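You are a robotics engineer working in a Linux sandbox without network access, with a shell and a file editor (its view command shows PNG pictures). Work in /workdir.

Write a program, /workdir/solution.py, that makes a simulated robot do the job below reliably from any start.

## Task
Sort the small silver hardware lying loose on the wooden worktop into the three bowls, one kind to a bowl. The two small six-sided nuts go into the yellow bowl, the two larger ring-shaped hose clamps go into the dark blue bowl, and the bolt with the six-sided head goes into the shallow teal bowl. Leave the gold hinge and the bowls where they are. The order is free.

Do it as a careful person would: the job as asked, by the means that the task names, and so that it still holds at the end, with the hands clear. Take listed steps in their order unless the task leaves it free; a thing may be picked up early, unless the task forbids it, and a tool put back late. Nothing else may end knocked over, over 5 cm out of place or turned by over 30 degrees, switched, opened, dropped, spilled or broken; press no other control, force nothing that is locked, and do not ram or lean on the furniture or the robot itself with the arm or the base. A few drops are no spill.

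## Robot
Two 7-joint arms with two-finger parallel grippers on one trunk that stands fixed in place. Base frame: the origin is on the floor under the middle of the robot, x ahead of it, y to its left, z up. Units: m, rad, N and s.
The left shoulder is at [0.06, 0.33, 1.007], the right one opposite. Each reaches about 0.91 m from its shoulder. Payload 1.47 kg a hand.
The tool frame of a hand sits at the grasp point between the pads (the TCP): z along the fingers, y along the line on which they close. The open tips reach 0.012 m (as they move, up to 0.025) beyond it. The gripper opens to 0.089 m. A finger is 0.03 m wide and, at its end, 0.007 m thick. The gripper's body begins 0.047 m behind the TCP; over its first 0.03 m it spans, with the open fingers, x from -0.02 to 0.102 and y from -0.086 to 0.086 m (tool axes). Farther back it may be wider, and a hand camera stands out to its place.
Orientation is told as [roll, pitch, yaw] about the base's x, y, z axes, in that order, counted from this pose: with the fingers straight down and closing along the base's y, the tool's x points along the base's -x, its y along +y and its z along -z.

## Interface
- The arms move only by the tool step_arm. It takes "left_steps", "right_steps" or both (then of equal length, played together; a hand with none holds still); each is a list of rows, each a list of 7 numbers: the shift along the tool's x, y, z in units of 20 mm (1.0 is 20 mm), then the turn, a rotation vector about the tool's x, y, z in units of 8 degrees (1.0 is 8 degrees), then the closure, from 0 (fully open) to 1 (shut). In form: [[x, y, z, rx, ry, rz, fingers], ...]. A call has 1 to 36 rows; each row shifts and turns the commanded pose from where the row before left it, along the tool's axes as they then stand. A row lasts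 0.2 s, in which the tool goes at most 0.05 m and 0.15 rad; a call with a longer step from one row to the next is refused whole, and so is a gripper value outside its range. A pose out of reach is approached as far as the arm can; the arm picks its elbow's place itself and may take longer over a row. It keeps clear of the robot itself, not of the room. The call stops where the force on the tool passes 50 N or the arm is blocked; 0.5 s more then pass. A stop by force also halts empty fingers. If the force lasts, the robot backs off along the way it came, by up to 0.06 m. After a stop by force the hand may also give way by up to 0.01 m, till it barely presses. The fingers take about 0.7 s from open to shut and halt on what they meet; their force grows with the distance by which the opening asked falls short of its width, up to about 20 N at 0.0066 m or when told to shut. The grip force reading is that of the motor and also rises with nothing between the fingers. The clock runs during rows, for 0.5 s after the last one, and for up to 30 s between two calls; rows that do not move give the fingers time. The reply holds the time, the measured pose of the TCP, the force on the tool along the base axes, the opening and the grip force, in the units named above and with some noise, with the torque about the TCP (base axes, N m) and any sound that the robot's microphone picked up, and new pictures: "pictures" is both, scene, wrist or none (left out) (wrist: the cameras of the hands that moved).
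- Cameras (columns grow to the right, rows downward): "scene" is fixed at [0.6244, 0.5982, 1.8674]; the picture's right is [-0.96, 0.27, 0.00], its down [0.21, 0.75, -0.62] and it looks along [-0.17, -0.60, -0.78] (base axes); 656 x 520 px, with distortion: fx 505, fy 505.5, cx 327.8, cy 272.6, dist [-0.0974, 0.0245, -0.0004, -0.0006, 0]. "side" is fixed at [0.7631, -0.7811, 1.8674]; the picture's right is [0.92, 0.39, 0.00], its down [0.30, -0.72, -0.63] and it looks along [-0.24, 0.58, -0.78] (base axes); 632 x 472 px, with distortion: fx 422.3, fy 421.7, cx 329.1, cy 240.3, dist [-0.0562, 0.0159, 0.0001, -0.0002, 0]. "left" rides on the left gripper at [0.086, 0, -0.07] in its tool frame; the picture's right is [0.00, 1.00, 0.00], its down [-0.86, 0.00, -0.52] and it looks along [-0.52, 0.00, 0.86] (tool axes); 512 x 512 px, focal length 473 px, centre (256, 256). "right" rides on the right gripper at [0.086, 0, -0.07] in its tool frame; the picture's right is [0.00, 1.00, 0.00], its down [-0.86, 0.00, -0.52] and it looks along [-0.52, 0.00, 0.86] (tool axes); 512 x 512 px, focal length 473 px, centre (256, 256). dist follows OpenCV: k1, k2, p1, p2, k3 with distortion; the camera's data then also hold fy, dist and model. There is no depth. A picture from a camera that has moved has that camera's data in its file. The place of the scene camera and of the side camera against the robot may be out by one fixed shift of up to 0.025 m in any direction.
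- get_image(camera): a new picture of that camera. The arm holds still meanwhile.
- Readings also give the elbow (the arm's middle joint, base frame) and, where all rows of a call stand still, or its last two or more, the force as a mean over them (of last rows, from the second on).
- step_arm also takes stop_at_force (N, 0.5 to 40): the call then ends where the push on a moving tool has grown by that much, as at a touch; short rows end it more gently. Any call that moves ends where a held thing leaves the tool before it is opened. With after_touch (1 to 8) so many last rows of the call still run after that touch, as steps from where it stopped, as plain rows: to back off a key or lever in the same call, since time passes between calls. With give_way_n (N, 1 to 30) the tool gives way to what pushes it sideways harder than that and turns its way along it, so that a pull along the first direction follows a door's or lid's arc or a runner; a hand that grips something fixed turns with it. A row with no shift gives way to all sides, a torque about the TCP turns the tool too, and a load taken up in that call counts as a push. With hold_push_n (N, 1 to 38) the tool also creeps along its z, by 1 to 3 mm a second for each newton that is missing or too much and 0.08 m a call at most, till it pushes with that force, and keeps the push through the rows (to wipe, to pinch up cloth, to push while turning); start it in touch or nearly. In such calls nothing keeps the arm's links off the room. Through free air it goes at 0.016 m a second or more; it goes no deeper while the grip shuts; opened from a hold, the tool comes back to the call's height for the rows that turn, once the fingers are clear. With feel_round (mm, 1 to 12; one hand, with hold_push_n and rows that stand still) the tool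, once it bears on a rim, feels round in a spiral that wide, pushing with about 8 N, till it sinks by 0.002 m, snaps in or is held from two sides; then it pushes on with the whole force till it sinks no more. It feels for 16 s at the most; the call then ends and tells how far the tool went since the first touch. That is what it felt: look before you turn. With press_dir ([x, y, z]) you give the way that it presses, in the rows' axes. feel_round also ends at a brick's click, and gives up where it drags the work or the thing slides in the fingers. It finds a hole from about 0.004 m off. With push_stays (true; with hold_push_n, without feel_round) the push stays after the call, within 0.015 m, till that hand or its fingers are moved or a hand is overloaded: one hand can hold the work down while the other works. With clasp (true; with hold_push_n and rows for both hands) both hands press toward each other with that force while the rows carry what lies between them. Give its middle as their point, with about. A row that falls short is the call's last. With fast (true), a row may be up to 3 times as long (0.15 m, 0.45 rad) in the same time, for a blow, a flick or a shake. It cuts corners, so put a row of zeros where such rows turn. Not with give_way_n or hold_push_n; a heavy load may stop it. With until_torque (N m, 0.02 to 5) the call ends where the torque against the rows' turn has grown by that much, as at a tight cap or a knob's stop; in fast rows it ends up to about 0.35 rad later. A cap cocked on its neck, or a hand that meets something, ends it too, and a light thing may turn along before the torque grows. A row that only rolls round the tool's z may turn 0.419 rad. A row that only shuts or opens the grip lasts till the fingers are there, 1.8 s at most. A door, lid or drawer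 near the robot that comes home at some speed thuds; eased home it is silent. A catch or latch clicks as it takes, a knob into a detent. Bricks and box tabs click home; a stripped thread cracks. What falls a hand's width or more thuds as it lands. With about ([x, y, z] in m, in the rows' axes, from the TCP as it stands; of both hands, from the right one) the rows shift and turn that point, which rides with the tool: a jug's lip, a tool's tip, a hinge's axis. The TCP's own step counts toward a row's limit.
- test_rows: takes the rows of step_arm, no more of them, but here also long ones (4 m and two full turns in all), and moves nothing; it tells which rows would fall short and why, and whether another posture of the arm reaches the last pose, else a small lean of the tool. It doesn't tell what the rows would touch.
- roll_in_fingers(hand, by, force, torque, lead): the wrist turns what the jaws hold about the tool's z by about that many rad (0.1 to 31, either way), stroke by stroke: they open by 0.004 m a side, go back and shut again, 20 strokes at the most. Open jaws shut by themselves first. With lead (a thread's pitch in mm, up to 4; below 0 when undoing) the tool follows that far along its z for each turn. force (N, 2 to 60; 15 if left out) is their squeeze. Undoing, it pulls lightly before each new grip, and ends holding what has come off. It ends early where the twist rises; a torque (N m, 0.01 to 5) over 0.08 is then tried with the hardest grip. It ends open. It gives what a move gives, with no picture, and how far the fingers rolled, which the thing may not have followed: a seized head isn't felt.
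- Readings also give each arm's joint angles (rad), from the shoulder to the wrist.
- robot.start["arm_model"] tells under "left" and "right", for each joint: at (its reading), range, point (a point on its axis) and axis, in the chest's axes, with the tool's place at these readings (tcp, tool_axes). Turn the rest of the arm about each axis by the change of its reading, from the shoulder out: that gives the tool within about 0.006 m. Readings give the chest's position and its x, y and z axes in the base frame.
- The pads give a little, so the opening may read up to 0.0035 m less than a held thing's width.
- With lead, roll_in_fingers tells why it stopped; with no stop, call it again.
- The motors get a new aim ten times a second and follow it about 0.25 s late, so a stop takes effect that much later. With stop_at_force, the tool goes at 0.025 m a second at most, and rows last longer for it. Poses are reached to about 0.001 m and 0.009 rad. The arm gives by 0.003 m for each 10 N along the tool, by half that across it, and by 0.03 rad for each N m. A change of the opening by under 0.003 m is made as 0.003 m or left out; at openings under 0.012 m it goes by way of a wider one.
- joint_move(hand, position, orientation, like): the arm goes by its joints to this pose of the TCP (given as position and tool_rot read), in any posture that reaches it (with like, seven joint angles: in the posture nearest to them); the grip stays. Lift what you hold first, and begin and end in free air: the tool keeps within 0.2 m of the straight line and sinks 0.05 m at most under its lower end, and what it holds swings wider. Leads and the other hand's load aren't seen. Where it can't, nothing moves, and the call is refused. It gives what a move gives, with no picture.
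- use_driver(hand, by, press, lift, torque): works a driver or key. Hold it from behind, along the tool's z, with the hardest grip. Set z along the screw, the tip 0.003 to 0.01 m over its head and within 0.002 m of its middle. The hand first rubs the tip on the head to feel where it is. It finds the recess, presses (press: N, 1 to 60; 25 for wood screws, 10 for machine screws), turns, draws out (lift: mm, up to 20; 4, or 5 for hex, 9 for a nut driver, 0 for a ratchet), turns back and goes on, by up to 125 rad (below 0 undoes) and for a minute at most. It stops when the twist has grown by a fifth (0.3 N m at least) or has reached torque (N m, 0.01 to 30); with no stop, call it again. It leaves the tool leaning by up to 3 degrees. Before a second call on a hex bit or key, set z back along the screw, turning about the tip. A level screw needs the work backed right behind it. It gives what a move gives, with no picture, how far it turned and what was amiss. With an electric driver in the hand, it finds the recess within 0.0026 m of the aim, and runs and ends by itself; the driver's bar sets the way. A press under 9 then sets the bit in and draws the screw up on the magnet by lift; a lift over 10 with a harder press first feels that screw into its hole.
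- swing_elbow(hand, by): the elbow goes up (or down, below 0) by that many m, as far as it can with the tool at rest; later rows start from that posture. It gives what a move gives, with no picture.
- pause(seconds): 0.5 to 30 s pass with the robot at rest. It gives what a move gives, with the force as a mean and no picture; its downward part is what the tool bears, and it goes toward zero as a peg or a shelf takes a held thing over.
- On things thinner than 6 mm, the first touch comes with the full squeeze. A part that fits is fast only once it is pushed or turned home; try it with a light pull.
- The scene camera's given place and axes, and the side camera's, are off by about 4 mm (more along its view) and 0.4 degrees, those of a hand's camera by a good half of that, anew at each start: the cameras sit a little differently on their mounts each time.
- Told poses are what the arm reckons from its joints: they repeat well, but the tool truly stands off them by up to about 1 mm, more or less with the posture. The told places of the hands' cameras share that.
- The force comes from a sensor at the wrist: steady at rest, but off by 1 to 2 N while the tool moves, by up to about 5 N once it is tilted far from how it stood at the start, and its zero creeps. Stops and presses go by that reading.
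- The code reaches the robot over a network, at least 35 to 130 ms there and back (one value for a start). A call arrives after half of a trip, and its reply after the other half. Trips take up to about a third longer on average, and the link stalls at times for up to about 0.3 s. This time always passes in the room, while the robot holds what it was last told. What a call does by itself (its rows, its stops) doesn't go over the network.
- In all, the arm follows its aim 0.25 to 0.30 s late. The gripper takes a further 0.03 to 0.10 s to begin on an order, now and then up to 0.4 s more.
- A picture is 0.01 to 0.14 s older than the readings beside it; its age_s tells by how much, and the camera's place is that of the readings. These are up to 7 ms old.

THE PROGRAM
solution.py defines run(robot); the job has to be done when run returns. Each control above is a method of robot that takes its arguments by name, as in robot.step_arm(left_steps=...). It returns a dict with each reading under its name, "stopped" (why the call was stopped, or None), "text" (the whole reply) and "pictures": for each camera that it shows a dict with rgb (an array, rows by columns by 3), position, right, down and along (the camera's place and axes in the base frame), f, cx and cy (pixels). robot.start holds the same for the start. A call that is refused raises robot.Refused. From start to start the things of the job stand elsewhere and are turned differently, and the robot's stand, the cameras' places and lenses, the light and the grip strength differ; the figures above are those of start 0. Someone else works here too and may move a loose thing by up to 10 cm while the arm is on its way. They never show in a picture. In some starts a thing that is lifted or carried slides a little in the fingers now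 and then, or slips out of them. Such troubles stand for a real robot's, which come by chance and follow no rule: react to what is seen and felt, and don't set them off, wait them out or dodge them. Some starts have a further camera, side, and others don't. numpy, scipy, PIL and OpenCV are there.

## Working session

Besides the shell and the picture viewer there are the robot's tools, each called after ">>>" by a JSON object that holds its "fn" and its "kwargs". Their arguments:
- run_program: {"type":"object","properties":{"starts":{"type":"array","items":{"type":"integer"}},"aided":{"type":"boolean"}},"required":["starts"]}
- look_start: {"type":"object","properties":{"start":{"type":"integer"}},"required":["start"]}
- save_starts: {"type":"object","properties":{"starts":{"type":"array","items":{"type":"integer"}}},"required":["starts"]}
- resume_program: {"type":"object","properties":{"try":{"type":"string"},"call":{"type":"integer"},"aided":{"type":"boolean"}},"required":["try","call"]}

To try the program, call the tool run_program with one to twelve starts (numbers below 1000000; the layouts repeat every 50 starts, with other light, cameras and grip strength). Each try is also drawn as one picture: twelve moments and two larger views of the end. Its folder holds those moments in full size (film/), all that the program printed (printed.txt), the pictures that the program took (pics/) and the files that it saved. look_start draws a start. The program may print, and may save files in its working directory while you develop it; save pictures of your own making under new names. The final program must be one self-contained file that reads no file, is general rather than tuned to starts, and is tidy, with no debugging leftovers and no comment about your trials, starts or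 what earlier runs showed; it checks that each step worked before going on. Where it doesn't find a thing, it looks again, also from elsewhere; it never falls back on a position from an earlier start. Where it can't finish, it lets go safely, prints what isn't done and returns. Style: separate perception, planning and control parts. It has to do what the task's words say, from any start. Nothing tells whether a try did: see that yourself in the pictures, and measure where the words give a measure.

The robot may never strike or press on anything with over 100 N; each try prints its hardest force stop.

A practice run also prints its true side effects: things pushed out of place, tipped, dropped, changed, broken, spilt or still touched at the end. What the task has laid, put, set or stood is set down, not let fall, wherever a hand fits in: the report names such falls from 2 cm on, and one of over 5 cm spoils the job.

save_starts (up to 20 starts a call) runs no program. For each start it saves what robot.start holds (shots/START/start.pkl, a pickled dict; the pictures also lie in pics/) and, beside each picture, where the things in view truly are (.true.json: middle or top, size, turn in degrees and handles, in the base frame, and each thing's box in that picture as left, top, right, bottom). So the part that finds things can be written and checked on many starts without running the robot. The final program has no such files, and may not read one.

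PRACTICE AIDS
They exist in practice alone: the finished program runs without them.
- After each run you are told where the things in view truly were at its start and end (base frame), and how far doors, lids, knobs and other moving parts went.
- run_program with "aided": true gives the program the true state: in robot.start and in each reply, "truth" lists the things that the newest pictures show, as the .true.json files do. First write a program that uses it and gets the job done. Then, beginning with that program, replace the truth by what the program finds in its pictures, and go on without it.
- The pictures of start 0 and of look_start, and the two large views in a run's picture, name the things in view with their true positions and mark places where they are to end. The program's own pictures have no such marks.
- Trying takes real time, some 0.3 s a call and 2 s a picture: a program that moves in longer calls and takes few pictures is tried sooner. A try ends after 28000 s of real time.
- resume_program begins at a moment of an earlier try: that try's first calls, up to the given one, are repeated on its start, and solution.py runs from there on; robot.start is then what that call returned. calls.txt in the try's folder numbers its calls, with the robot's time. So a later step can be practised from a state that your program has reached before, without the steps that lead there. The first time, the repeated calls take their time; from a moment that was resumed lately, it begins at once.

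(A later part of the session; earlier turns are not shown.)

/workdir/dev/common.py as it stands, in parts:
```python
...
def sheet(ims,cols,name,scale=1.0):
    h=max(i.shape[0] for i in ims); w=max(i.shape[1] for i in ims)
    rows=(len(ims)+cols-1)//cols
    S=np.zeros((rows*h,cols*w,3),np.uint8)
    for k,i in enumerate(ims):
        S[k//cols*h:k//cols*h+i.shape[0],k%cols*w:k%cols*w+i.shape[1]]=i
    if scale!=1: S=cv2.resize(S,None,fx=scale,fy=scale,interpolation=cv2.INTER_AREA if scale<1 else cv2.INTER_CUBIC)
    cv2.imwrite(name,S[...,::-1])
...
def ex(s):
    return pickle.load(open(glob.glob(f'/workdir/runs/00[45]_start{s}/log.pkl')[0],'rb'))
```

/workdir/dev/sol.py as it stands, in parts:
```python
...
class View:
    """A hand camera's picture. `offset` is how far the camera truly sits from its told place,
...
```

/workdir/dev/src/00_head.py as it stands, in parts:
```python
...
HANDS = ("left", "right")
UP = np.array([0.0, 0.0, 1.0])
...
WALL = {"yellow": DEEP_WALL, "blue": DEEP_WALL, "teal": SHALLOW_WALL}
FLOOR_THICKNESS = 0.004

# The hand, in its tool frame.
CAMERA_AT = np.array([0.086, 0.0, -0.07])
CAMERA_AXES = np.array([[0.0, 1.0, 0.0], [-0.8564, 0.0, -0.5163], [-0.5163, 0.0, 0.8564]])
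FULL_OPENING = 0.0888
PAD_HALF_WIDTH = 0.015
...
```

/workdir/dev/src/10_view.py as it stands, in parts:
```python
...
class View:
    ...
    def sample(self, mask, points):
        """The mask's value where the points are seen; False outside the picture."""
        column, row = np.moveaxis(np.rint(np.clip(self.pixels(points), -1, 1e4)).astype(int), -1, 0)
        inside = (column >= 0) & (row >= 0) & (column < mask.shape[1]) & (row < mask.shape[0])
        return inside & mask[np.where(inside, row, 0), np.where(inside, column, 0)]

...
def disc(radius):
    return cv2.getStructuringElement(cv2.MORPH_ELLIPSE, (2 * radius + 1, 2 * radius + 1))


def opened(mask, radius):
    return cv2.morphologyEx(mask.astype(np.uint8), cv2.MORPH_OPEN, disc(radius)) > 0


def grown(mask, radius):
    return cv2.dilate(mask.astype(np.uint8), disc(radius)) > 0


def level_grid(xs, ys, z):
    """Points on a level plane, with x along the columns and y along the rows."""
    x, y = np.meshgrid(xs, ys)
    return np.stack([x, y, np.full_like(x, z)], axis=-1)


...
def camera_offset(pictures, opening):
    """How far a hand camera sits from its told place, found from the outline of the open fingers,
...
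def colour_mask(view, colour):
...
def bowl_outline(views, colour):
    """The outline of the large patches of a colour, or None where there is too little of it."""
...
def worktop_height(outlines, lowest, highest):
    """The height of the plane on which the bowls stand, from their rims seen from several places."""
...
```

```bash
cd /workdir; cat dev/src/10_view.py; cat dev/t1.py; cat dev/common.py; cat dev/build.sh
```

```text
# =====================================================================================
# Perception: pictures
# =====================================================================================

class View:
    """A hand camera's picture. `offset` is how far the camera truly sits from its told place,
    along the picture's right, down and viewing direction."""

    def __init__(self, picture, offset, opening):
        self.rgb = np.ascontiguousarray(picture["rgb"], dtype=np.uint8)
        self.axes = np.array([picture[name] for name in ("right", "down", "along")], float)
        self.origin = np.asarray(picture["position"], float) + offset @ self.axes
        self.focal, self.centre = picture["f"], np.array([picture["cx"], picture["cy"]])
        self.log = np.log(cv2.GaussianBlur(self.rgb.astype(np.float32), (0, 0), 0.7) + 8.0)
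        self.open = self._past_fingers(offset, opening)

    def _past_fingers(self, offset, opening):
        """The pixels that neither the fingers nor anything between them can hide."""
        mask = np.full(self.rgb.shape[:2], 255, np.uint8)
        pad = box_corners(finger_boxes(opening)[0]), box_corners(finger_boxes(opening)[1])
        fingers = [np.vstack(pad) * [1, side, 1] for side in (1, -1)]
        for points in fingers:
            pixels = hand_pixels(points, offset, self.focal, self.centre)
            cv2.fillConvexPoly(mask, cv2.convexHull(pixels.astype(np.int32)), 0)
        return cv2.erode(mask, disc(8), borderValue=0) > 0

    def pixels(self, points):
        local = (np.asarray(points) - self.origin) @ self.axes.T
        return self.centre + self.focal * local[..., :2] / np.maximum(local[..., 2:], 1e-6)

    def rays(self, pixels):
        flat = (np.asarray(pixels, float) - self.centre) / self.focal
        return flat @ self.axes[:2] + self.axes[2]

    def on_plane(self, pixels, z):
        rays = self.rays(pixels)
        return self.origin + rays * (z - self.origin[2]) / np.minimum(rays[..., 2:], -1e-3)

    def sample(self, mask, points):
        """The mask's value where the points are seen; False outside the picture."""
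        column, row = np.moveaxis(np.rint(np.clip(self.pixels(points), -1, 1e4)).astype(int), -1, 0)
        inside = (column >= 0) & (row >= 0) & (column < mask.shape[1]) & (row < mask.shape[0])
        return inside & mask[np.where(inside, row, 0), np.where(inside, column, 0)]

    def from_above(self, image, grid):
        """The image resampled at a grid of points in space."""
        pixels = self.pixels(grid).astype(np.float32)
        return cv2.remap(image, pixels[..., 0], pixels[..., 1], cv2.INTER_LINEAR,
                         borderMode=cv2.BORDER_REPLICATE)


def disc(radius):
    return cv2.getStructuringElement(cv2.MORPH_ELLIPSE, (2 * radius + 1, 2 * radius + 1))


def opened(mask, radius):
    return cv2.morphologyEx(mask.astype(np.uint8), cv2.MORPH_OPEN, disc(radius)) > 0


def grown(mask, radius):
    return cv2.dilate(mask.astype(np.uint8), disc(radius)) > 0


def level_grid(xs, ys, z):
    """Points on a level plane, with x along the columns and y along the rows."""
    x, y = np.meshgrid(xs, ys)
    return np.stack([x, y, np.full_like(x, z)], axis=-1)


def hand_pixels(points, offset, focal, centre):
    """Where points of the tool frame appear in that hand's own camera."""
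    local = (points - CAMERA_AT) @ CAMERA_AXES.T - np.asarray(offset)[..., None, :]
    return centre + focal * local[..., :2] / local[..., 2:]


def camera_offset(pictures, opening):
    """How far a hand camera sits from its told place, found from the outline of the open fingers,
    which is the one thing that stays dark in all of its pictures."""
    brightest = np.max([p["rgb"].max(axis=2) for p in pictures], axis=0).astype(np.float32)
    finger = 1.0 - np.clip((brightest - 45.0) / 60.0, 0.0, 1.0)
    focal, centre = pictures[0]["f"], np.array([pictures[0]["cx"], pictures[0]["cy"]])
    y, z, x = opening / 2, tip_reach(opening), PAD_HALF_WIDTH
    edges = [((x - 0.004, y, z), (0.004 - x, y, z), (0, 0.0004, 0)),
             ((-x, y, z - 0.004), (-x, y, z - 0.012), (0.0004, 0, 0)),
             ((x, y + 0.002, z), (x, y + 0.004, z), (-0.0004, 0, -0.0004))]
    outline = np.vstack([np.linspace(a, b, 12) for a, b, _ in edges])
    inward = np.repeat([d for _, _, d in edges], 12, axis=0)
    outline, inward = (np.vstack([v, v * [1, -1, 1]]) for v in (outline, inward))

    def contrast(offsets, band):
        def darkness(points):
            pixels = hand_pixels(points, offsets, focal, centre)
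            return ndimage.map_coordinates(finger, [pixels[..., 1], pixels[..., 0]], order=1, mode="nearest")
        return sum(darkness(outline + k * inward) - darkness(outline - k * inward)
                   for k in (band / 2, band)).mean(axis=-1) / 2

    offset = np.zeros(3)
    for step, band in ((0.001, 4.0), (0.0002, 1.0)):
        steps = np.arange(-10, 11) * step
        offsets = offset + np.stack(np.meshgrid(steps, steps, steps * 1.5), axis=-1).reshape(-1, 3)
        scores = contrast(offsets, band)
        offset = offsets[np.argmax(scores)]
    return offset if scores.max() > 0.4 else np.zeros(3)


# =====================================================================================
# Perception: bowls, worktop and clutter
# =====================================================================================

def colour_mask(view, colour):
    red, green, blue = np.moveaxis(view.log, -1, 0)
    if colour == "yellow":
        return (green - blue > 1.0) & (red - green < 0.55) & (red > green - 0.05)
    if colour == "blue":
        return (blue - green > 0.28) & (blue - red > 0.3)
    return (green - red > 0.5) & (blue - green < 0.28)


@dataclass
class Outline:
    """Lines of sight that graze a bowl, and beside each one that passes a little inside it."""
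    origins: np.ndarray
    rays: np.ndarray
    inner: np.ndarray

    def at_height(self, z, inner=False):
        rays = self.inner if inner else self.rays
        return self.origins[:, :2] + rays[:, :2] * (z - self.origins[:, 2:]) / rays[:, 2:]

    def misses(self, colour, centre, table):
        """By how much each line passes outside a bowl that stands at `centre`."""
        return np.min([apart(self.at_height(table + h), centre) - r for r, h in WALL[colour]], axis=0)

    def vote(self, colour, table):
        """The centre that most of the outline agrees on, and how many points do."""
        radius, height = WALL[colour][-1]
        edge = self.at_height(table + height)
        inward = self.at_height(table + height, inner=True) - edge
        centres = edge + radius * inward / np.linalg.norm(inward, axis=1, keepdims=True)
        votes = (apart(centres[::2, None], centres[None]) < 0.015).sum(axis=1)
        return centres[::2][np.argmax(votes)], votes.max()


def bowl_outline(views, colour):
    """The outline of the large patches of a colour, or None where there is too little of it."""
    found = []
    for view in views:
        mask = ndimage.binary_fill_holes(opened(colour_mask(view, colour), 2)).astype(np.uint8)
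        soft = cv2.GaussianBlur(mask.astype(np.float32), (0, 0), 5)
        slope = np.dstack([cv2.Sobel(soft, -1, 1, 0), cv2.Sobel(soft, -1, 0, 1)])
        for contour in cv2.findContours(mask, cv2.RETR_EXTERNAL, cv2.CHAIN_APPROX_NONE)[0]:
            if cv2.contourArea(contour) > 6000:
                pixels = contour[::5, 0]
                pixels = pixels[view.open[pixels[:, 1], pixels[:, 0]]]
                inward = slope[pixels[:, 1], pixels[:, 0]]
                inward /= np.linalg.norm(inward, axis=1, keepdims=True) + 1e-9
                rows = np.hstack([np.tile(view.origin, (len(pixels), 1)),
                                  view.rays(pixels), view.rays(pixels + inward)])
                found.extend(rows[(rows[:, 5] < -0.3) & inward.any(axis=1)])
    return Outline(*np.hsplit(np.array(found), 3)) if len(found) >= 30 else None


def fit_bowl(outline, colour, table):
    """The centre of a bowl, or None unless a long arc of its outline fits."""
    def misses(centre):
        return outline.misses(colour, centre, table)

    centre = optimize.least_squares(misses, outline.vote(colour, table)[0], loss="cauchy", f_scale=0.002).x
    arc = outline.at_height(table + WALL[colour][-1][1])[np.abs(misses(centre)) < 0.004] - centre
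    sectors = np.unique(np.arctan2(arc[:, 1], arc[:, 0]) // np.radians(10))
    return centre if len(sectors) >= 11 else None


def worktop_height(outlines, lowest, highest):
    """The height of the plane on which the bowls stand, from their rims seen from several places."""
    table = max(np.arange(lowest, highest, 0.015),
                key=lambda z: sum(outline.vote(colour, z)[1] for colour, outline in outlines.items()))

    def misses(values):
        return np.concatenate([outline.misses(colour, values[2 * i:2 * i + 2], values[-1])
                               for i, (colour, outline) in enumerate(outlines.items())])

    guess = np.concatenate([outline.vote(colour, table)[0] for colour, outline in outlines.items()] + [[table]])
    return optimize.least_squares(misses, guess, loss="cauchy", f_scale=0.002).x[-1]

from common import *
import sol, time
from sol import *
E=[];E0=[]
for s in range(20):
    D=ex(s); t0=time.time()
    S=[e for e in D['log'] if e['tag']=='survey']
    off={h:camera_offset([e['pic'] for e in S if e['cam']==h],S[0]['state'][h+'_width']) for h in HANDS}
    V=[View(e['pic'],off[e['cam']],.0888) for e in S]
    O={c:bowl_outline(V,c) for c in WALL}
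    z=worktop_height(O,.75,1.1)
    B=[t for t in D['things'] if t['name'][0] in 'dw']
    o=[]
    for c in WALL:
        p=fit_bowl(O[c],c,z); t=min(B,key=lambda t:apart(t['centre'],p)); o.append(np.round((p-t['centre'][:2])*1000,1)); m=O[c].misses(c,p,z); o.append(round(float(np.mean(abs(m)<.003)),2))
    print(s,np.round(off['left']*1000,1),np.round(off['right']*1000,1),round(z,4),*o,round(time.time()-t0,1)); E+=list(off.values())
print(np.mean(E,0),np.std(E,0))
import pickle, json, glob, os, numpy as np, cv2
def load(s): return pickle.load(open(f'/workdir/shots/{s}/start.pkl','rb'))
def truth(s):
    T={}
    for f in glob.glob(f'/workdir/shots/{s}/pics/*.true.json'):
        for t in json.load(open(f))['things']:
            T[(t['name'],tuple(t['centre']))]=t
    return list(T.values())
def sheet(ims,cols,name,scale=1.0):
    h=max(i.shape[0] for i in ims); w=max(i.shape[1] for i in ims)
    rows=(len(ims)+cols-1)//cols
    S=np.zeros((rows*h,cols*w,3),np.uint8)
    for k,i in enumerate(ims):
        S[k//cols*h:k//cols*h+i.shape[0],k%cols*w:k%cols*w+i.shape[1]]=i
    if scale!=1: S=cv2.resize(S,None,fx=scale,fy=scale,interpolation=cv2.INTER_AREA if scale<1 else cv2.INTER_CUBIC)
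    cv2.imwrite(name,S[...,::-1])
def proj(pic,P):
    d=np.asarray(P,float)-pic['position']; z=d@pic['along']
    return np.stack([pic['cx']+pic['f']*(d@pic['right'])/z,pic['cy']+pic['f']*(d@pic['down'])/z],-1)
def rectify(pic,o,a,b,ra,rb,res):
    A,B=np.meshgrid(np.arange(*ra,res),np.arange(*rb,res))
    uv=proj(pic,np.array(o)+A[...,None]*np.array(a)+B[...,None]*np.array(b)).astype(np.float32)
    return cv2.remap(pic['rgb'],uv[...,0],uv[...,1],cv2.INTER_CUBIC)
def ex(s):
    return pickle.load(open(glob.glob(f'/workdir/runs/00[45]_start{s}/log.pkl')[0],'rb'))
#!/bin/bash
# build.sh [dev]  -> solution.py (optionally with the logging wrapper appended)
cd /workdir/dev; cat src/*.py > sol.py
if [ -n "$1" ]; then cat sol.py $1 > ../solution.py; fi
```

```bash
cd /workdir; cat dev/lib0.py; cat dev/ex3.py
```

```text
import numpy as np, cv2, pickle, time
from scipy.spatial.transform import Rotation as Rot
DOWN=np.diag([1.,-1.,-1.]); R0=np.diag([-1.,1.,-1.])
SH={'left':np.array([.06,.33,1.007]),'right':np.array([.06,-.33,1.007])}
def orient(lean,spin):
    return Rot.from_rotvec([lean[1],-lean[0],0]).as_matrix()@Rot.from_rotvec([0,0,spin]).as_matrix()@DOWN
def split(R):
    z=R[:,2]; h=np.hypot(z[0],z[1]); lean=z[:2]/max(h,1e-9)*np.arctan2(h,-z[2])
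    x=(orient(lean,0)@DOWN).T@R[:,0]
    return lean,np.arctan2(x[1],x[0])
def wrap(a): return (a+np.pi)%(2*np.pi)-np.pi
def azim(h,p): return np.arctan2(p[1]-SH[h][1],p[0]-SH[h][0])
class Bot:
    def __init__(s,robot):
        s.r=robot; s.last=dict(robot.start); s.grip={'left':0.,'right':0.}; s.log=[]
    def up(s,o):
        s.last.update(o); return o
    def pose(s,h):
        return np.array(s.last[h+'_position']),Rot.from_euler('xyz',s.last[h+'_tool_rot']).as_matrix()@R0
    def rows(s,h,p1,R1,step=.04,g=None):
        p0,Ra=s.pose(h); l0,s0=split(Ra); l1,s1=split(R1)
        j7=s.last[h+'_joint angles'][6]*(1 if h=='left' else -1)
        a0=azim(h,p0); a1=azim(h,p1)
        s0=a0+j7+wrap(s0-a0-j7); s1=a1+wrap(s1-a1)
        n=int(max(1,np.ceil(np.linalg.norm(p1-p0)/step),np.ceil((abs(s1-s0)+np.linalg.norm(l1-l0))/.14)))
        out=[];p,R=p0,Ra
        for k in range(1,n+1):
            t=k/n; pn=p0+(p1-p0)*t; Rn=orient(l0+(l1-l0)*t,s0+(s1-s0)*t)
            out.append([*(R.T@(pn-p)/.02),*(Rot.from_matrix(R.T@Rn).as_rotvec()/np.radians(8)),s.grip[h] if g is None else g]); p,R=pn,Rn
        return [[float(v) for v in r] for r in out]
    def move(s,h,p,R,step=.04,g=None,**kw):
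        if g is not None: s.grip[h]=g
        rows=s.rows(h,np.array(p,float),R,step)
        for i in range(0,len(rows),36):
            o=s.up(s.r.step_arm(**{h+'_steps':rows[i:i+36]},**kw))
            if o['stopped']: break
        pp,RR=s.pose(h)
        print(h,'t',o['time_s'],'n',len(rows),'err',np.round(pp-p,4),round(Rot.from_matrix(RR.T@R).magnitude(),3),'q',o[h+'_joint angles'],'el',o[h+'_elbow'],'F',o[h+'_force'],'w',o[h+'_width'],o['stopped'])
        return o
    def shot(s,cam,tag):
        o=s.up(s.r.get_image(camera=cam))
        s.log.append(dict(tag=tag,cam=cam,pic=o['pictures'][cam],truth=o.get('truth'),state={k:v for k,v in s.last.items() if k.startswith(('left_','right_'))}))
        return o
CAM=np.array([.086,0,-.07]); ALONG=np.array([-.5165,0,.8563])
def leaning(h,p,tilt,rel=0.):
    a=azim(h,p); return orient(tilt*np.array([np.cos(a),np.sin(a)]),a+rel)
def both(b,T):
    rows={h:b.rows(h,np.array(p,float),R) for h,(p,R) in T.items()}
    n=max(len(r) for r in rows.values())
    for h in rows: rows[h]+= [[0,0,0,0,0,0,b.grip[h]]]*(n-len(rows[h]))
    for i in range(0,n,36):
        o=b.up(b.r.step_arm(**{h+'_steps':r[i:i+36] for h,r in rows.items()}))
    print('both',o['stopped'],[np.round(b.pose(h)[0]-T[h][0],3) for h in T])
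def run(robot):
    b=Bot(robot)
    things={}
    both(b,{h:(p,leaning(h,p,.3)) for h,p in (('left',[.42,.45,1.27]),('right',[.42,-.45,1.27]))})
    for x,z,tilt,k in ((.52,1.38,.54,0),(.52,1.38,.54,1),(.52,1.38,.54,2),(.7,1.36,.75,2),(.7,1.36,.75,1),(.7,1.36,.75,0)):
        R=orient([tilt,0],0)
        both(b,{'left':(np.array([x,(.56,.34,.1)[k],z])-R@CAM,R),'right':(np.array([x,(-.1,-.34,-.56)[k],z])-R@CAM,R)})
        for h in ('left','right'):
            o=b.shot(h,'survey')
            for t in o['truth']: things[(t['name'],tuple(t['centre']))]=t
    both(b,{h:(p,leaning(h,p,.3)) for h,p in (('left',[.42,.5,1.27]),('right',[.42,-.5,1.27]))})
    rng=np.random.default_rng(int(robot.start['left_position'][0]*1e4))
    for h,sg in (('left',1),('right',-1)):
        for t in list(things.values()):
            c=np.array(t['centre'])
            if t['name'][0]=='h' and (c[1]>0)==(sg>0):
                d=np.linalg.norm((c-SH[h])[:2]); tilt=float(np.clip((d-.55)*3.3,.5,.95))
                R=leaning(h,c,tilt)
                p=c-R@ALONG*.23-R@CAM
                b.move(h,[p[0]-.03,p[1],1.16],R); b.move(h,p,R); b.shot(h,'near')
                tilt=float(np.clip((d-.62)*3.6,0,.9))
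                R=leaning(h,c,tilt,rng.uniform(-1.5,1.5) if tilt<.05 else 0)
                p=c-R[:,2]*.1; p[2]=max(p[2],1.05)
                b.move(h,p,R,g=.45); b.shot(h,'close')
                b.move(h,[p[0]-.07,p[1],1.16],R,g=0)
        p=np.array([.42,sg*.5,1.27]); b.move(h,p,leaning(h,p,.3))
    pickle.dump(dict(log=b.log,things=list(things.values())),open('log.pkl','wb'))
```

View /workdir/start0/pics/000_scene.png

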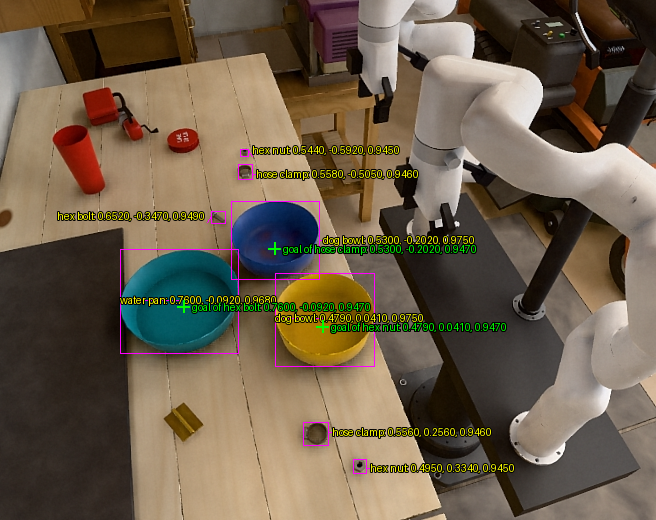

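```bash
cd /workdir/dev; cat > v1.py <<'E'
from common import *
import sys
s=int(sys.argv[1]); D=ex(s)
S=[e for e in D['log'] if e['tag']=='survey']
sheet([e['pic']['rgb'] for e in S],4,'a.png',.75)
S=[e for e in D['log'] if e['tag']!='survey']
sheet([e['pic']['rgb'] for e in S],4,'b.png',.75)
for t in D['things']: print(t)
E
python v1.py 12
```

```text
{'name': 'hex nut', 'centre': [0.704, 0.433, 0.945], 'size': [0.019, 0.022, 0.011], 'yaw': -133.0, 'tilt': 0, 'foot_top_z': [0.94, 0.951]}
{'name': 'dog bowl', 'centre': [0.504, 0.417, 0.975], 'size': [0.2, 0.195, 0.07], 'yaw': 74.0, 'tilt': 0, 'foot_top_z': [0.94, 1.01]}
{'name': 'hex nut', 'centre': [0.579, -0.205, 0.945], 'size': [0.019, 0.022, 0.011], 'yaw': 107.0, 'tilt': 0, 'foot_top_z': [0.94, 0.951]}
{'name': 'hose clamp', 'centre': [0.7, 0.319, 0.946], 'size': [0.044, 0.035, 0.012], 'yaw': -58.0, 'tilt': 0, 'foot_top_z': [0.94, 0.952]}
{'name': 'dog bowl', 'centre': [0.465, -0.068, 0.975], 'size': [0.2, 0.195, 0.07], 'yaw': -90.0, 'tilt': 0, 'foot_top_z': [0.94, 1.01]}
{'name': 'hose clamp', 'centre': [0.684, -0.192, 0.946], 'size': [0.044, 0.035, 0.012], 'yaw': -59.0, 'tilt': 0, 'foot_top_z': [0.94, 0.952]}
{'name': 'hex bolt', 'centre': [0.809, -0.224, 0.949], 'size': [0.039, 0.016, 0.019], 'yaw': 80.0, 'tilt': 1, 'foot_top_z': [0.94, 0.959]}
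{'name': 'water pan', 'centre': [0.712, 0.028, 0.968], 'size': [0.25, 0.244, 0.056], 'yaw': -86.0, 'tilt': 0, 'foot_top_z': [0.94, 0.996]}
{'name': 'line spool', 'centre': [0.71, -0.39, 0.951], 'size': [0.087, 0.087, 0.022], 'yaw': -90.0, 'tilt': 0, 'foot_top_z': [0.94, 0.962]}
{'name': 'fishing reel', 'centre': [0.836, -0.489, 0.985], 'size': [0.115, 0.089, 0.09], 'yaw': -70.0, 'tilt': 0, 'foot_top_z': [0.94, 1.03]}
{'name': 'reel case', 'centre': [0.935, -0.633, 0.965], 'size': [0.14, 0.121, 0.05], 'yaw': -80.0, 'tilt': 0, 'foot_top_z': [0.94, 0.99], 'handles': [[0.881, -0.642, 0.965]]}
{'name': 'butt hinge', 'centre': [0.79, 0.359, 0.945], 'size': [0.064, 0.048, 0.01], 'yaw': -60.0, 'tilt': 0, 'foot_top_z': [0.94, 0.949]}
{'name': 'tumbler', 'centre': [0.97, -0.27, 1.025], 'size': [0.088, 0.086, 0.17], 'yaw': -90.0, 'tilt': 0, 'foot_top_z': [0.94, 1.11]}
{'name': 'sanding block', 'centre': [0.75, 0.87, 0.955], 'size': [0.11, 0.062, 0.03], 'yaw': 0.0, 'tilt': 0, 'foot_top_z': [0.94, 0.97]}
```

View /workdir/dev/a.png

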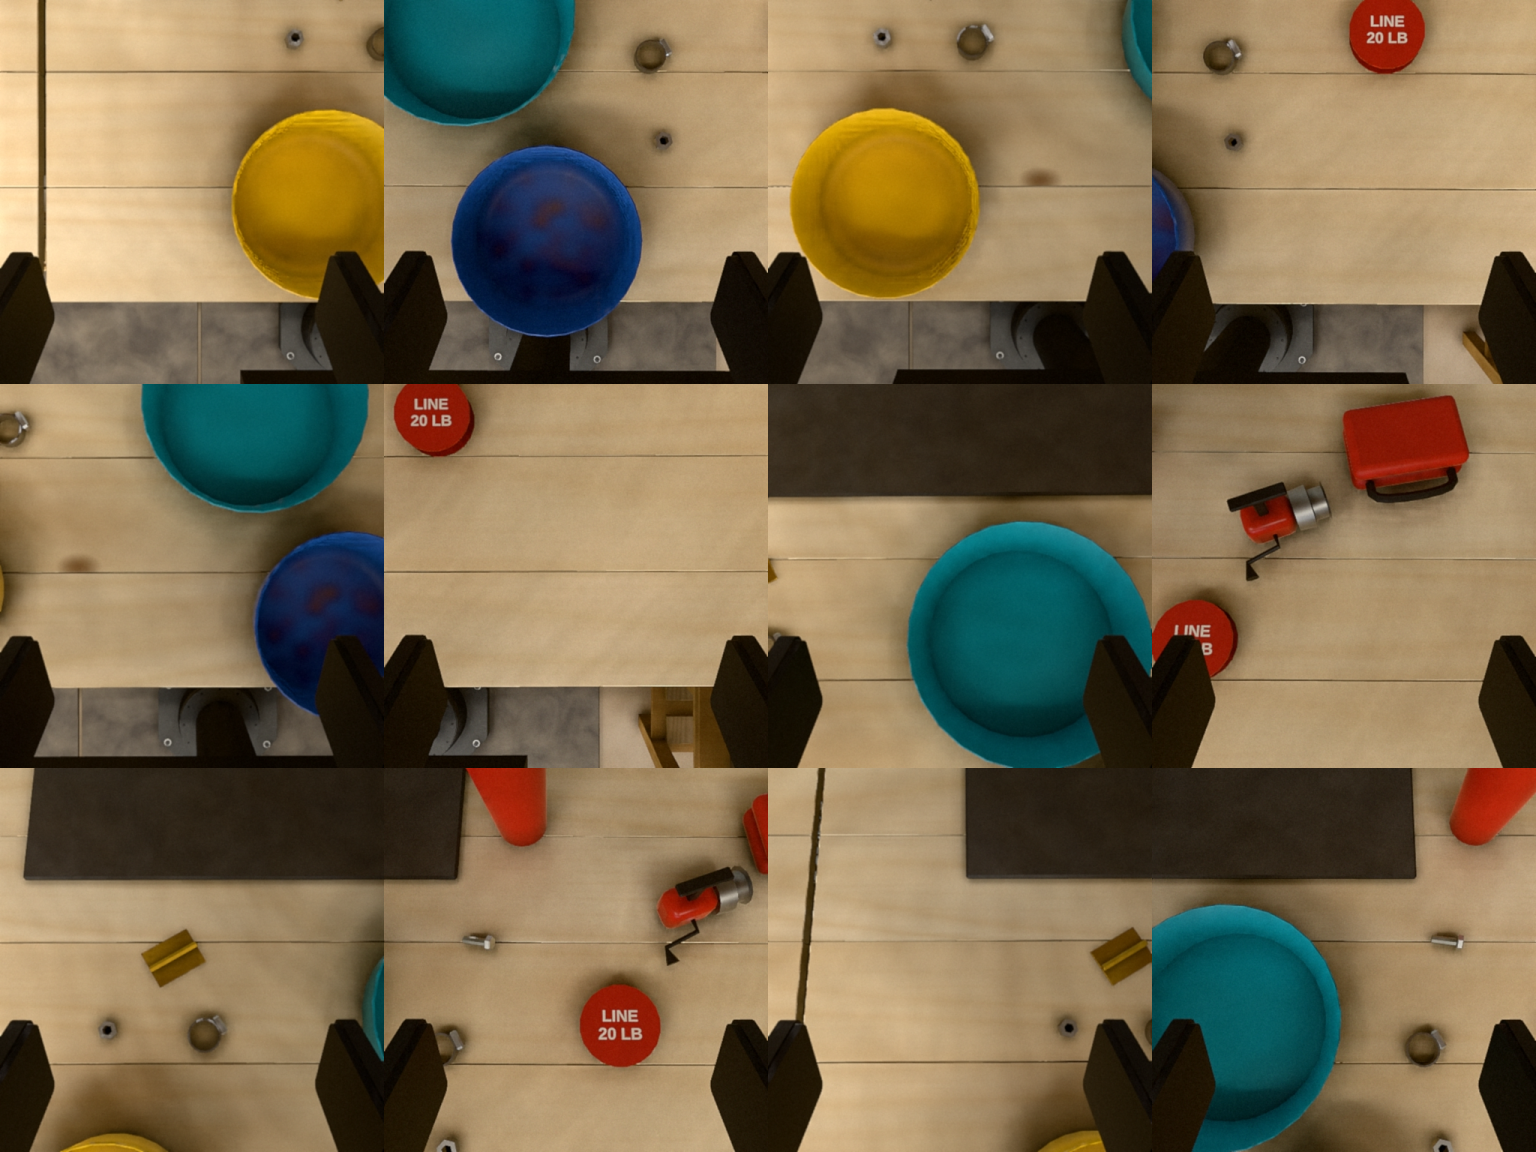

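View /workdir/dev/b.png

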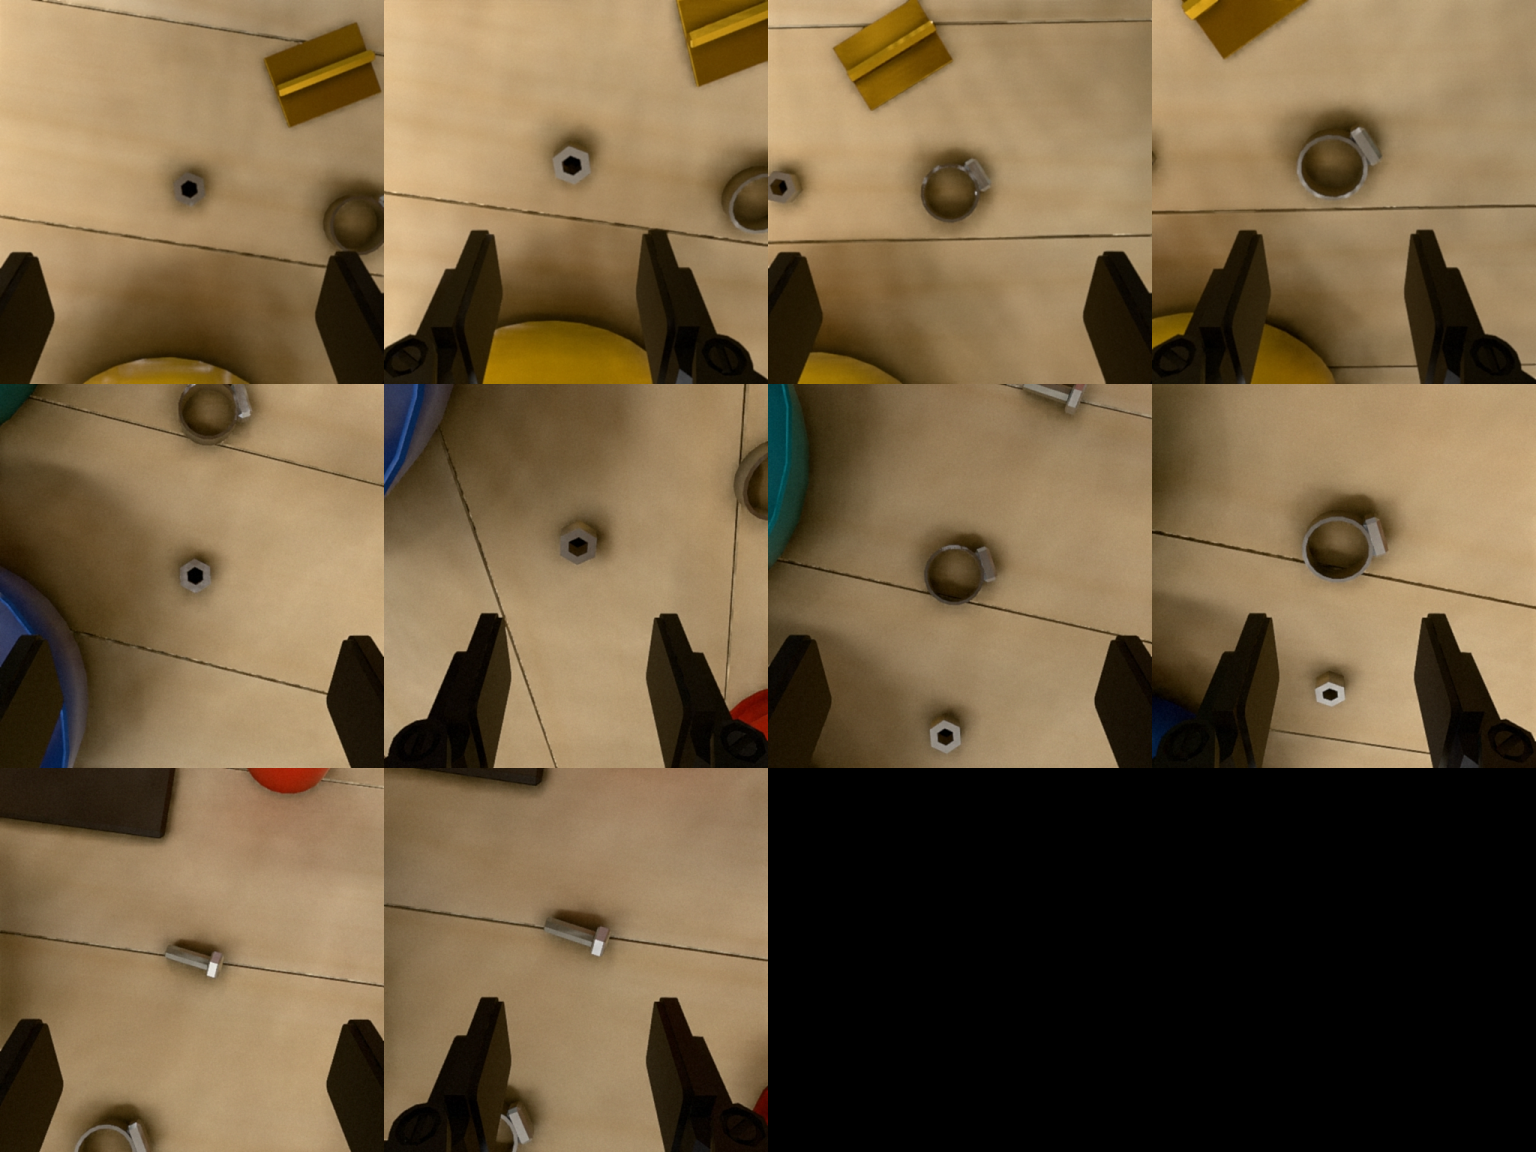

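```bash
cd /workdir/dev; sed -i 's/^CAMERA_AT = .*/CAMERA_AT = np.array([0.0855, 0.0, -0.0701])/; s/^CAMERA_AXES = .*/CAMERA_AXES = np.array([[0.0, 1.0, 0.0], [-0.8559, 0.0, -0.5172], [-0.5172, 0.0, 0.8559]])/' src/00_head.py; ./build.sh; python t1.py | cut -c1-170
cat > v2.py <<'E'
from common import *
from sol import *
# chroma statistics of the wood, and a picture of the masks
ims=[]
for s in range(20):
    D=ex(s)
    S=[e for e in D['log'] if e['tag']=='survey']
    for h in HANDS:
        V=[View(e['pic'],np.zeros(3),.0888) for e in S if e['cam']==h]
        L=np.vstack([v.log[v.open][::7] for v in V])
        c=np.stack([L[:,0]-L[:,1],L[:,1]-L[:,2]],-1)
        print(s,h,np.round(np.median(c,0),2),np.round(np.exp(np.median(L,0))),end=' | ')
    print()
E
python v2.py
```

```text
0 [ 0.4 -2.8  7.5] [0.2 0.2 0.3] 0.9372 [0.4 0.1] 0.89 [ 0.7 -1.2] 0.99 [ 0.8 -1.1] 0.96 2.1
1 [1.2 0.2 3.3] [-2.4 -1.2  4.2] 0.9385 [ 4.4 -1.6] 0.61 [-0.3  1.7] 0.84 [ 1.1 -0.4] 0.8 2.1
2 [-0.6  0.6  0. ] [ 0.8  2.2 -0.9] 0.9381 [ 1.5 -1.1] 0.69 [-1.4 -0. ] 1.0 [-0.8  0.3] 0.93 2.0
3 [0.  1.2 1.8] [ 1.4 -1.8 -0.6] 0.9388 [3.2 0.8] 0.76 [0.1 0.3] 1.0 [1.7 0.2] 0.99 1.9
4 [ 0.8 -0.4 -0.6] [-2.8 -2.2  7.8] 0.9379 [ 0.1 -0.7] 0.88 [-0.1  1.2] 0.86 [0.2 0. ] 1.0 1.5
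5 [-2.6  2.2 -1.8] [-2.2  0.2  4.5] 0.9385 [3.6 0.3] 0.9 [ 0.2 -1.7] 0.97 [ 1.2 -0.9] 0.95 1.4
6 [-0.8  0.8  1.2] [-2.   0.  -0.6] 0.9379 [1.1 0.7] 0.87 [ 1.9 -1.9] 0.94 [ 1.9 -1.1] 0.99 1.4
7 [ 1.  -2.   4.2] [-1.6 -3.   1.5] 0.9373 [3.4 0.3] 0.85 [-0.2 -2. ] 0.81 [1.8 0.4] 0.86 1.5
8 [ 1.2  0.4 -2.4] [-0.8  0.   1.2] 0.9369 [1.2 2.1] 0.99 [0.8 0.1] 0.98 [1.  2.2] 0.86 1.4
9 [ 0.4 -1.6  3.9] [2.6 0.  5.7] 0.9397 [ 2.9 -1. ] 0.67 [3.4 0.7] 0.85 [2.2 0.3] 1.0 1.4
10 [-2.   2.  -2.1] [-1.  -2.   0.9] 0.9388 [3.4 1.8] 0.7 [1.  1.8] 0.83 [0.5 2.2] 0.94 1.4
11 [-2.2 -1.6  2.1] [-1.2  2.2  1.8] 0.9389 [1.6 0.5] 0.83 [0.6 1. ] 1.0 [0.3 1. ] 1.0 1.4
12 [2.8 0.  0.3] [-1.   0.4  1.5] 0.9379 [1.2 0.4] 1.0 [-0.2 -0.5] 1.0 [ 0.1 -0.7] 1.0 1.3
13 [ 2.2 -2.   2.1] [ 0.4 -0.2  4.5] 0.9392 [2.8 1.1] 0.67 [1.  2.6] 0.78 [1.6 1.6] 1.0 1.4
14 [ 1.8 -1.8  2.7] [ 2.4 -1.6 -0.6] 0.9383 [2.4 0.4] 1.0 [0.4 0.1] 0.9 [1.6 0. ] 0.95 1.4
15 [ 1.8 -2.2  1.2] [1.8 0.6 5.1] 0.9379 [1.8 0. ] 0.72 [2.  1.7] 0.89 [0.8 0.8] 0.95 1.4
16 [-0.8 -0.2  2.1] [-2.8  1.   5.7] 0.9383 [ 1.3 -0.5] 0.78 [ 2.2 -0.6] 0.92 [ 1.1 -0.2] 1.0 2.0
17 [ 0.2 -0.8 -0.6] [ 0.8 -0.4  4.2] 0.9381 [ 2.  -0.3] 0.7 [ 1.  -0.1] 0.95 [-0.1 -0.1] 0.8 1.6
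18 [-0.6  0.4  8.4] [ 1.8 -1.2  2.4] 0.9393 [1.  1.1] 0.7 [0.8 1.4] 0.82 [-0.1  1.3] 1.0 1.3
19 [1.  0.2 5.7] [-2.2 -0.2 -1.8] 0.9368 [ 3.8 -1.2] 0.61 [ 0.8 -0.7] 1.0 [ 1.5 -0.5] 0.92 1.5
[-6.500e-05 -3.600e-04  2.145e-03] [0.00163303 0.00136396 0.00277686]
0 left [0.18 0.25] [208. 173. 134.] | 0 right [0.19 0.24] [181. 145. 117.] | 
1 left [0.17 0.22] [150. 122.  98.] | 1 right [0.14 0.23] [177. 152. 120.] | 
2 left [0.14 0.25] [176. 152. 119.] | 2 right [0.16 0.22] [198. 165. 134.] | 
3 left [0.16 0.23] [171. 143. 113.] | 3 right [0.19 0.25] [181. 148. 116.] | 
4 left [0.17 0.25] [177. 148. 115.] | 4 right [0.13 0.23] [179. 156. 127.] | 
5 left [0.09 0.22] [155. 141. 113.] | 5 right [0.15 0.25] [155. 128. 104.] | 
6 left [0.11 0.17] [179. 156. 130.] | 6 right [0.18 0.26] [171. 141. 111.] | 
7 left [0.21 0.25] [166. 130.  99.] | 7 right [0.23 0.28] [162. 127.  98.] | 
8 left [0.16 0.17] [142. 117. 100.] | 8 right [0.2  0.23] [196. 160. 128.] | 
9 left [0.12 0.22] [157. 136. 109.] | 9 right [0.16 0.24] [174. 147. 118.] | 
10 left [0.14 0.24] [164. 142. 110.] | 10 right [0.19 0.29] [184. 149. 115.] | 
11 left [0.15 0.17] [159. 134. 112.] | 11 right [0.17 0.18] [173. 144. 121.] | 
12 left [0.16 0.29] [162. 134. 101.] | 12 right [0.16 0.29] [171. 144. 110.] | 
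13 left [0.16 0.25] [175. 145. 113.] | 13 right [0.18 0.27] [165. 136. 105.] | 
14 left [0.17 0.29] [151. 122.  92.] | 14 right [0.13 0.28] [158. 138. 105.] | 
15 left [0.17 0.26] [151. 123.  97.] | 15 right [0.14 0.25] [192. 166. 128.] | 
16 left [0.13 0.23] [174. 150. 118.] | 16 right [0.15 0.24] [152. 128. 102.] | 
17 left [0.13 0.2 ] [145. 120. 101.] | 17 right [0.13 0.22] [177. 154. 123.] | 
18 left [0.18 0.27] [162. 131. 102.] | 18 right [0.14 0.28] [181. 155. 121.] | 
19 left [0.16 0.25] [140. 114.  93.] | 19 right [0.16 0.26] [179. 151. 117.] | 
```

```bash
cd /workdir/dev; python - <<'E'
p='src/10_view.py'; s=open(p).read()
s=s.replace("""    outline, inward = (np.vstack([v, v * [1, -1, 1]]) for v in (outline, inward))
""","""    outline += 2 * inward                       # blur eats into a dark outline
    outline, inward = (np.vstack([v, v * [1, -1, 1]]) for v in (outline, inward))
""")
s+='''

def wood_mask(view):
    """Pixels of bare wood, in light or shade, judged against the wood's colour in this picture."""
    red, green, blue = np.moveaxis(view.log, -1, 0)
    warm, yellow = red - green, green - blue
    likely = view.open & (warm > 0.03) & (warm < 0.35) & (yellow > 0.1) & (yellow < 0.5) & (green > 4.3)
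    if likely.mean() < 0.02:
        return likely
    warm, yellow, light = (channel - np.median(channel[likely]) for channel in (warm, yellow, green))
    return view.open & (warm > -0.2) & (warm < 0.3) & (yellow > -0.14) & (yellow < 0.6) & (light > -1.2)


def front_edge(views, table):
    """The x at which the worktop begins."""
    xs = np.arange(0.15, 0.8, 0.005)
    grid = level_grid(xs, np.arange(-0.6, 0.6, 0.005), table)
    wood = sum(view.sample(wood_mask(view), grid).sum(axis=0) for view in views)
    seen = sum(view.sample(view.open & ~bowl_mask(view), grid).sum(axis=0) for view in views)
    return xs[np.argmin(np.cumsum(wood - 0.6 * seen))]


def bowl_mask(view):
    """Pixels of the bowls and of whatever is in them."""
    mask = opened(np.any([colour_mask(view, colour) for colour in WALL], axis=0), 12)
    return grown(ndimage.binary_fill_holes(mask), 4)


def find_clutter(views, table, front):
    """Points that fill whatever stands on the worktop besides the bowls: the columns that begin
    on something other than wood, up to where any picture sees the worktop through them."""
    grid = level_grid(np.arange(front + 0.015, 1.15, CELL), np.arange(-0.85, 0.85, CELL), table + CELL / 2)
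    masks = []
    for view in views:
        mat = opened(view.open & (view.rgb.max(axis=2) < 95) & (np.ptp(view.log, axis=2) < 0.7), 25)
        wood = cv2.morphologyEx(wood_mask(view).astype(np.uint8), cv2.MORPH_CLOSE, disc(2))
        flat = opened(wood | grown(mat, 6), 3)
        masks.append((flat, view.open & ~flat & ~bowl_mask(view)))
    columns = grid[np.any([view.sample(other, grid) for view, (_, other) in zip(views, masks)], axis=0)]
    points = []
    for _ in range(int(CLUTTER_HEIGHT / CELL)):
        columns = columns[~np.any([view.sample(flat, columns) for view, (flat, _) in zip(views, masks)], axis=0)]
        points.append(columns)
        columns = columns + CELL * UP
    return np.vstack(points)
'''
open(p,'w').write(s)
p='src/00_head.py'; s=open(p).read()
s=s.replace("FLOOR_THICKNESS = 0.004\n","FLOOR_THICKNESS = 0.004\n\n# The grid on which other things on the worktop are mapped, and how high it goes.\nCELL = 0.008\nCLUTTER_HEIGHT = 0.24\n")
open(p,'w').write(s)
E
./build.sh; cat > t2.py <<'E'
from common import *
from sol import *
import time,sys
ims=[];E=[];Z=[]
for s in range(20):
    D=ex(s)
    S=[e for e in D['log'] if e['tag']=='survey']
    off={h:camera_offset([e['pic'] for e in S if e['cam']==h],S[0]['state'][h+'_width']) for h in HANDS}
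    V=[View(e['pic'],off[e['cam']],.0888) for e in S]; E+=list(off.values())
    O={c:bowl_outline(V,c) for c in WALL}
    z=worktop_height(O,.75,1.1); t0=time.time(); Z.append(z)
    f=front_edge(V,z); C=find_clutter(V,z,f)
    print(s,round(z,4),round(f,3),len(C),round(time.time()-t0,1))
    im=np.full((230,440,3),40,np.uint8)
    px=lambda p:(int((0.88-p[1])/.004),int((1.2-p[0])/.004))
    for p in C[np.argsort(C[:,2])]:
        c=cv2.applyColorMap(np.uint8([[min(255,(p[2]-z)/.24*255)]]),cv2.COLORMAP_JET)[0,0][::-1]
        a=px(p); cv2.rectangle(im,a,(a[0]+1,a[1]+1),c.tolist(),-1)
    for t in D['things']:
        cv2.circle(im,px(t['centre']),int(max(t['size'][:2])/2/.004),(255,255,255),1)
    cv2.line(im,px([f,.88]),px([f,-.88]),(0,255,0),1)
    ims.append(im)
sheet(ims,4,'a.png')
print(np.mean(E,0),np.std(E,0),np.mean(Z),np.std(Z))
E
python t2.py
```

```text
Still running in the background as job /tmp/bash_jobs.1000/ff3e899d1f5c (pid 1668).
```

View /workdir/dev/a.png

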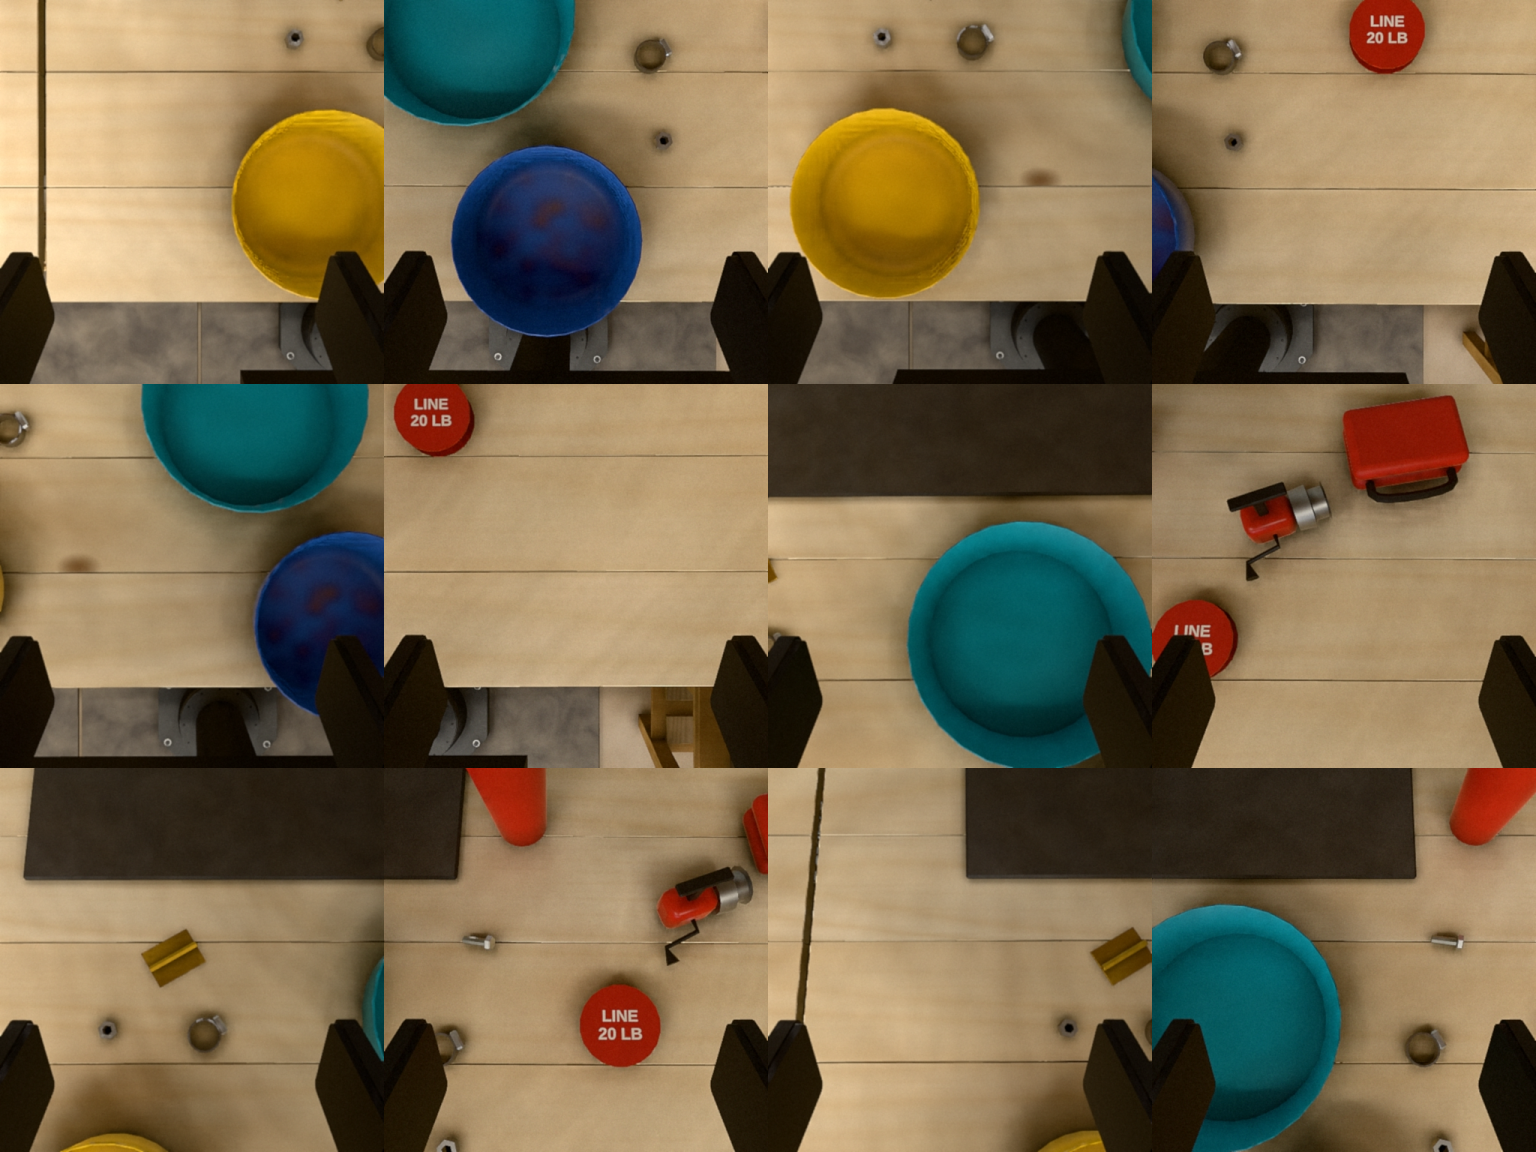

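```bash
cat /tmp/bash_jobs.1000/ff3e899d1f5c/stdout /tmp/bash_jobs.1000/ff3e899d1f5c/stderr | tail; top -bn1 | head -12; ps aux | grep -E 'python|cat|build' | head
```

```text
top - 17:15:03 up 38 min,  0 users,  load average: 1.16, 0.97, 0.57
Tasks: 83 total, 2 running, 81 sleep, 0 d-sleep, 0 stopped, 0 zombie
%Cpu(s): 48.8 us,  2.4 sy,  0.0 ni, 46.3 id,  0.0 wa,  0.0 hi,  2.4 si,  0.0 st 
MiB Mem :   3984.7 total,   2956.8 free,    519.6 used,    730.0 buff/cache     
MiB Swap:      0.0 total,      0.0 free,      0.0 used.   3465.1 avail Mem 

  PID USER      PR  NI    VIRT    RES    SHR S  %CPU  %MEM     TIME+ COMMAND
 1674 agent     20   0  755460 254544  55620 R  99.1   6.2  10:17.96 python3.13
  440 root      20   0   21940  16220   5556 S   5.0   0.4   0:10.29 python3.13
    1 root      10 -10   65784  13348   9960 S   0.0   0.3   0:12.36 process_a+
    2 root      20   0       0      0      0 S   0.0   0.0   0:00.00 kthreadd
    3 root      20   0       0      0      0 S   0.0   0.0   0:00.00 pool_work+
agent     1829  0.0  0.0   4320  2644 ?        S    17:15   0:00 grep -E python|cat|build
```

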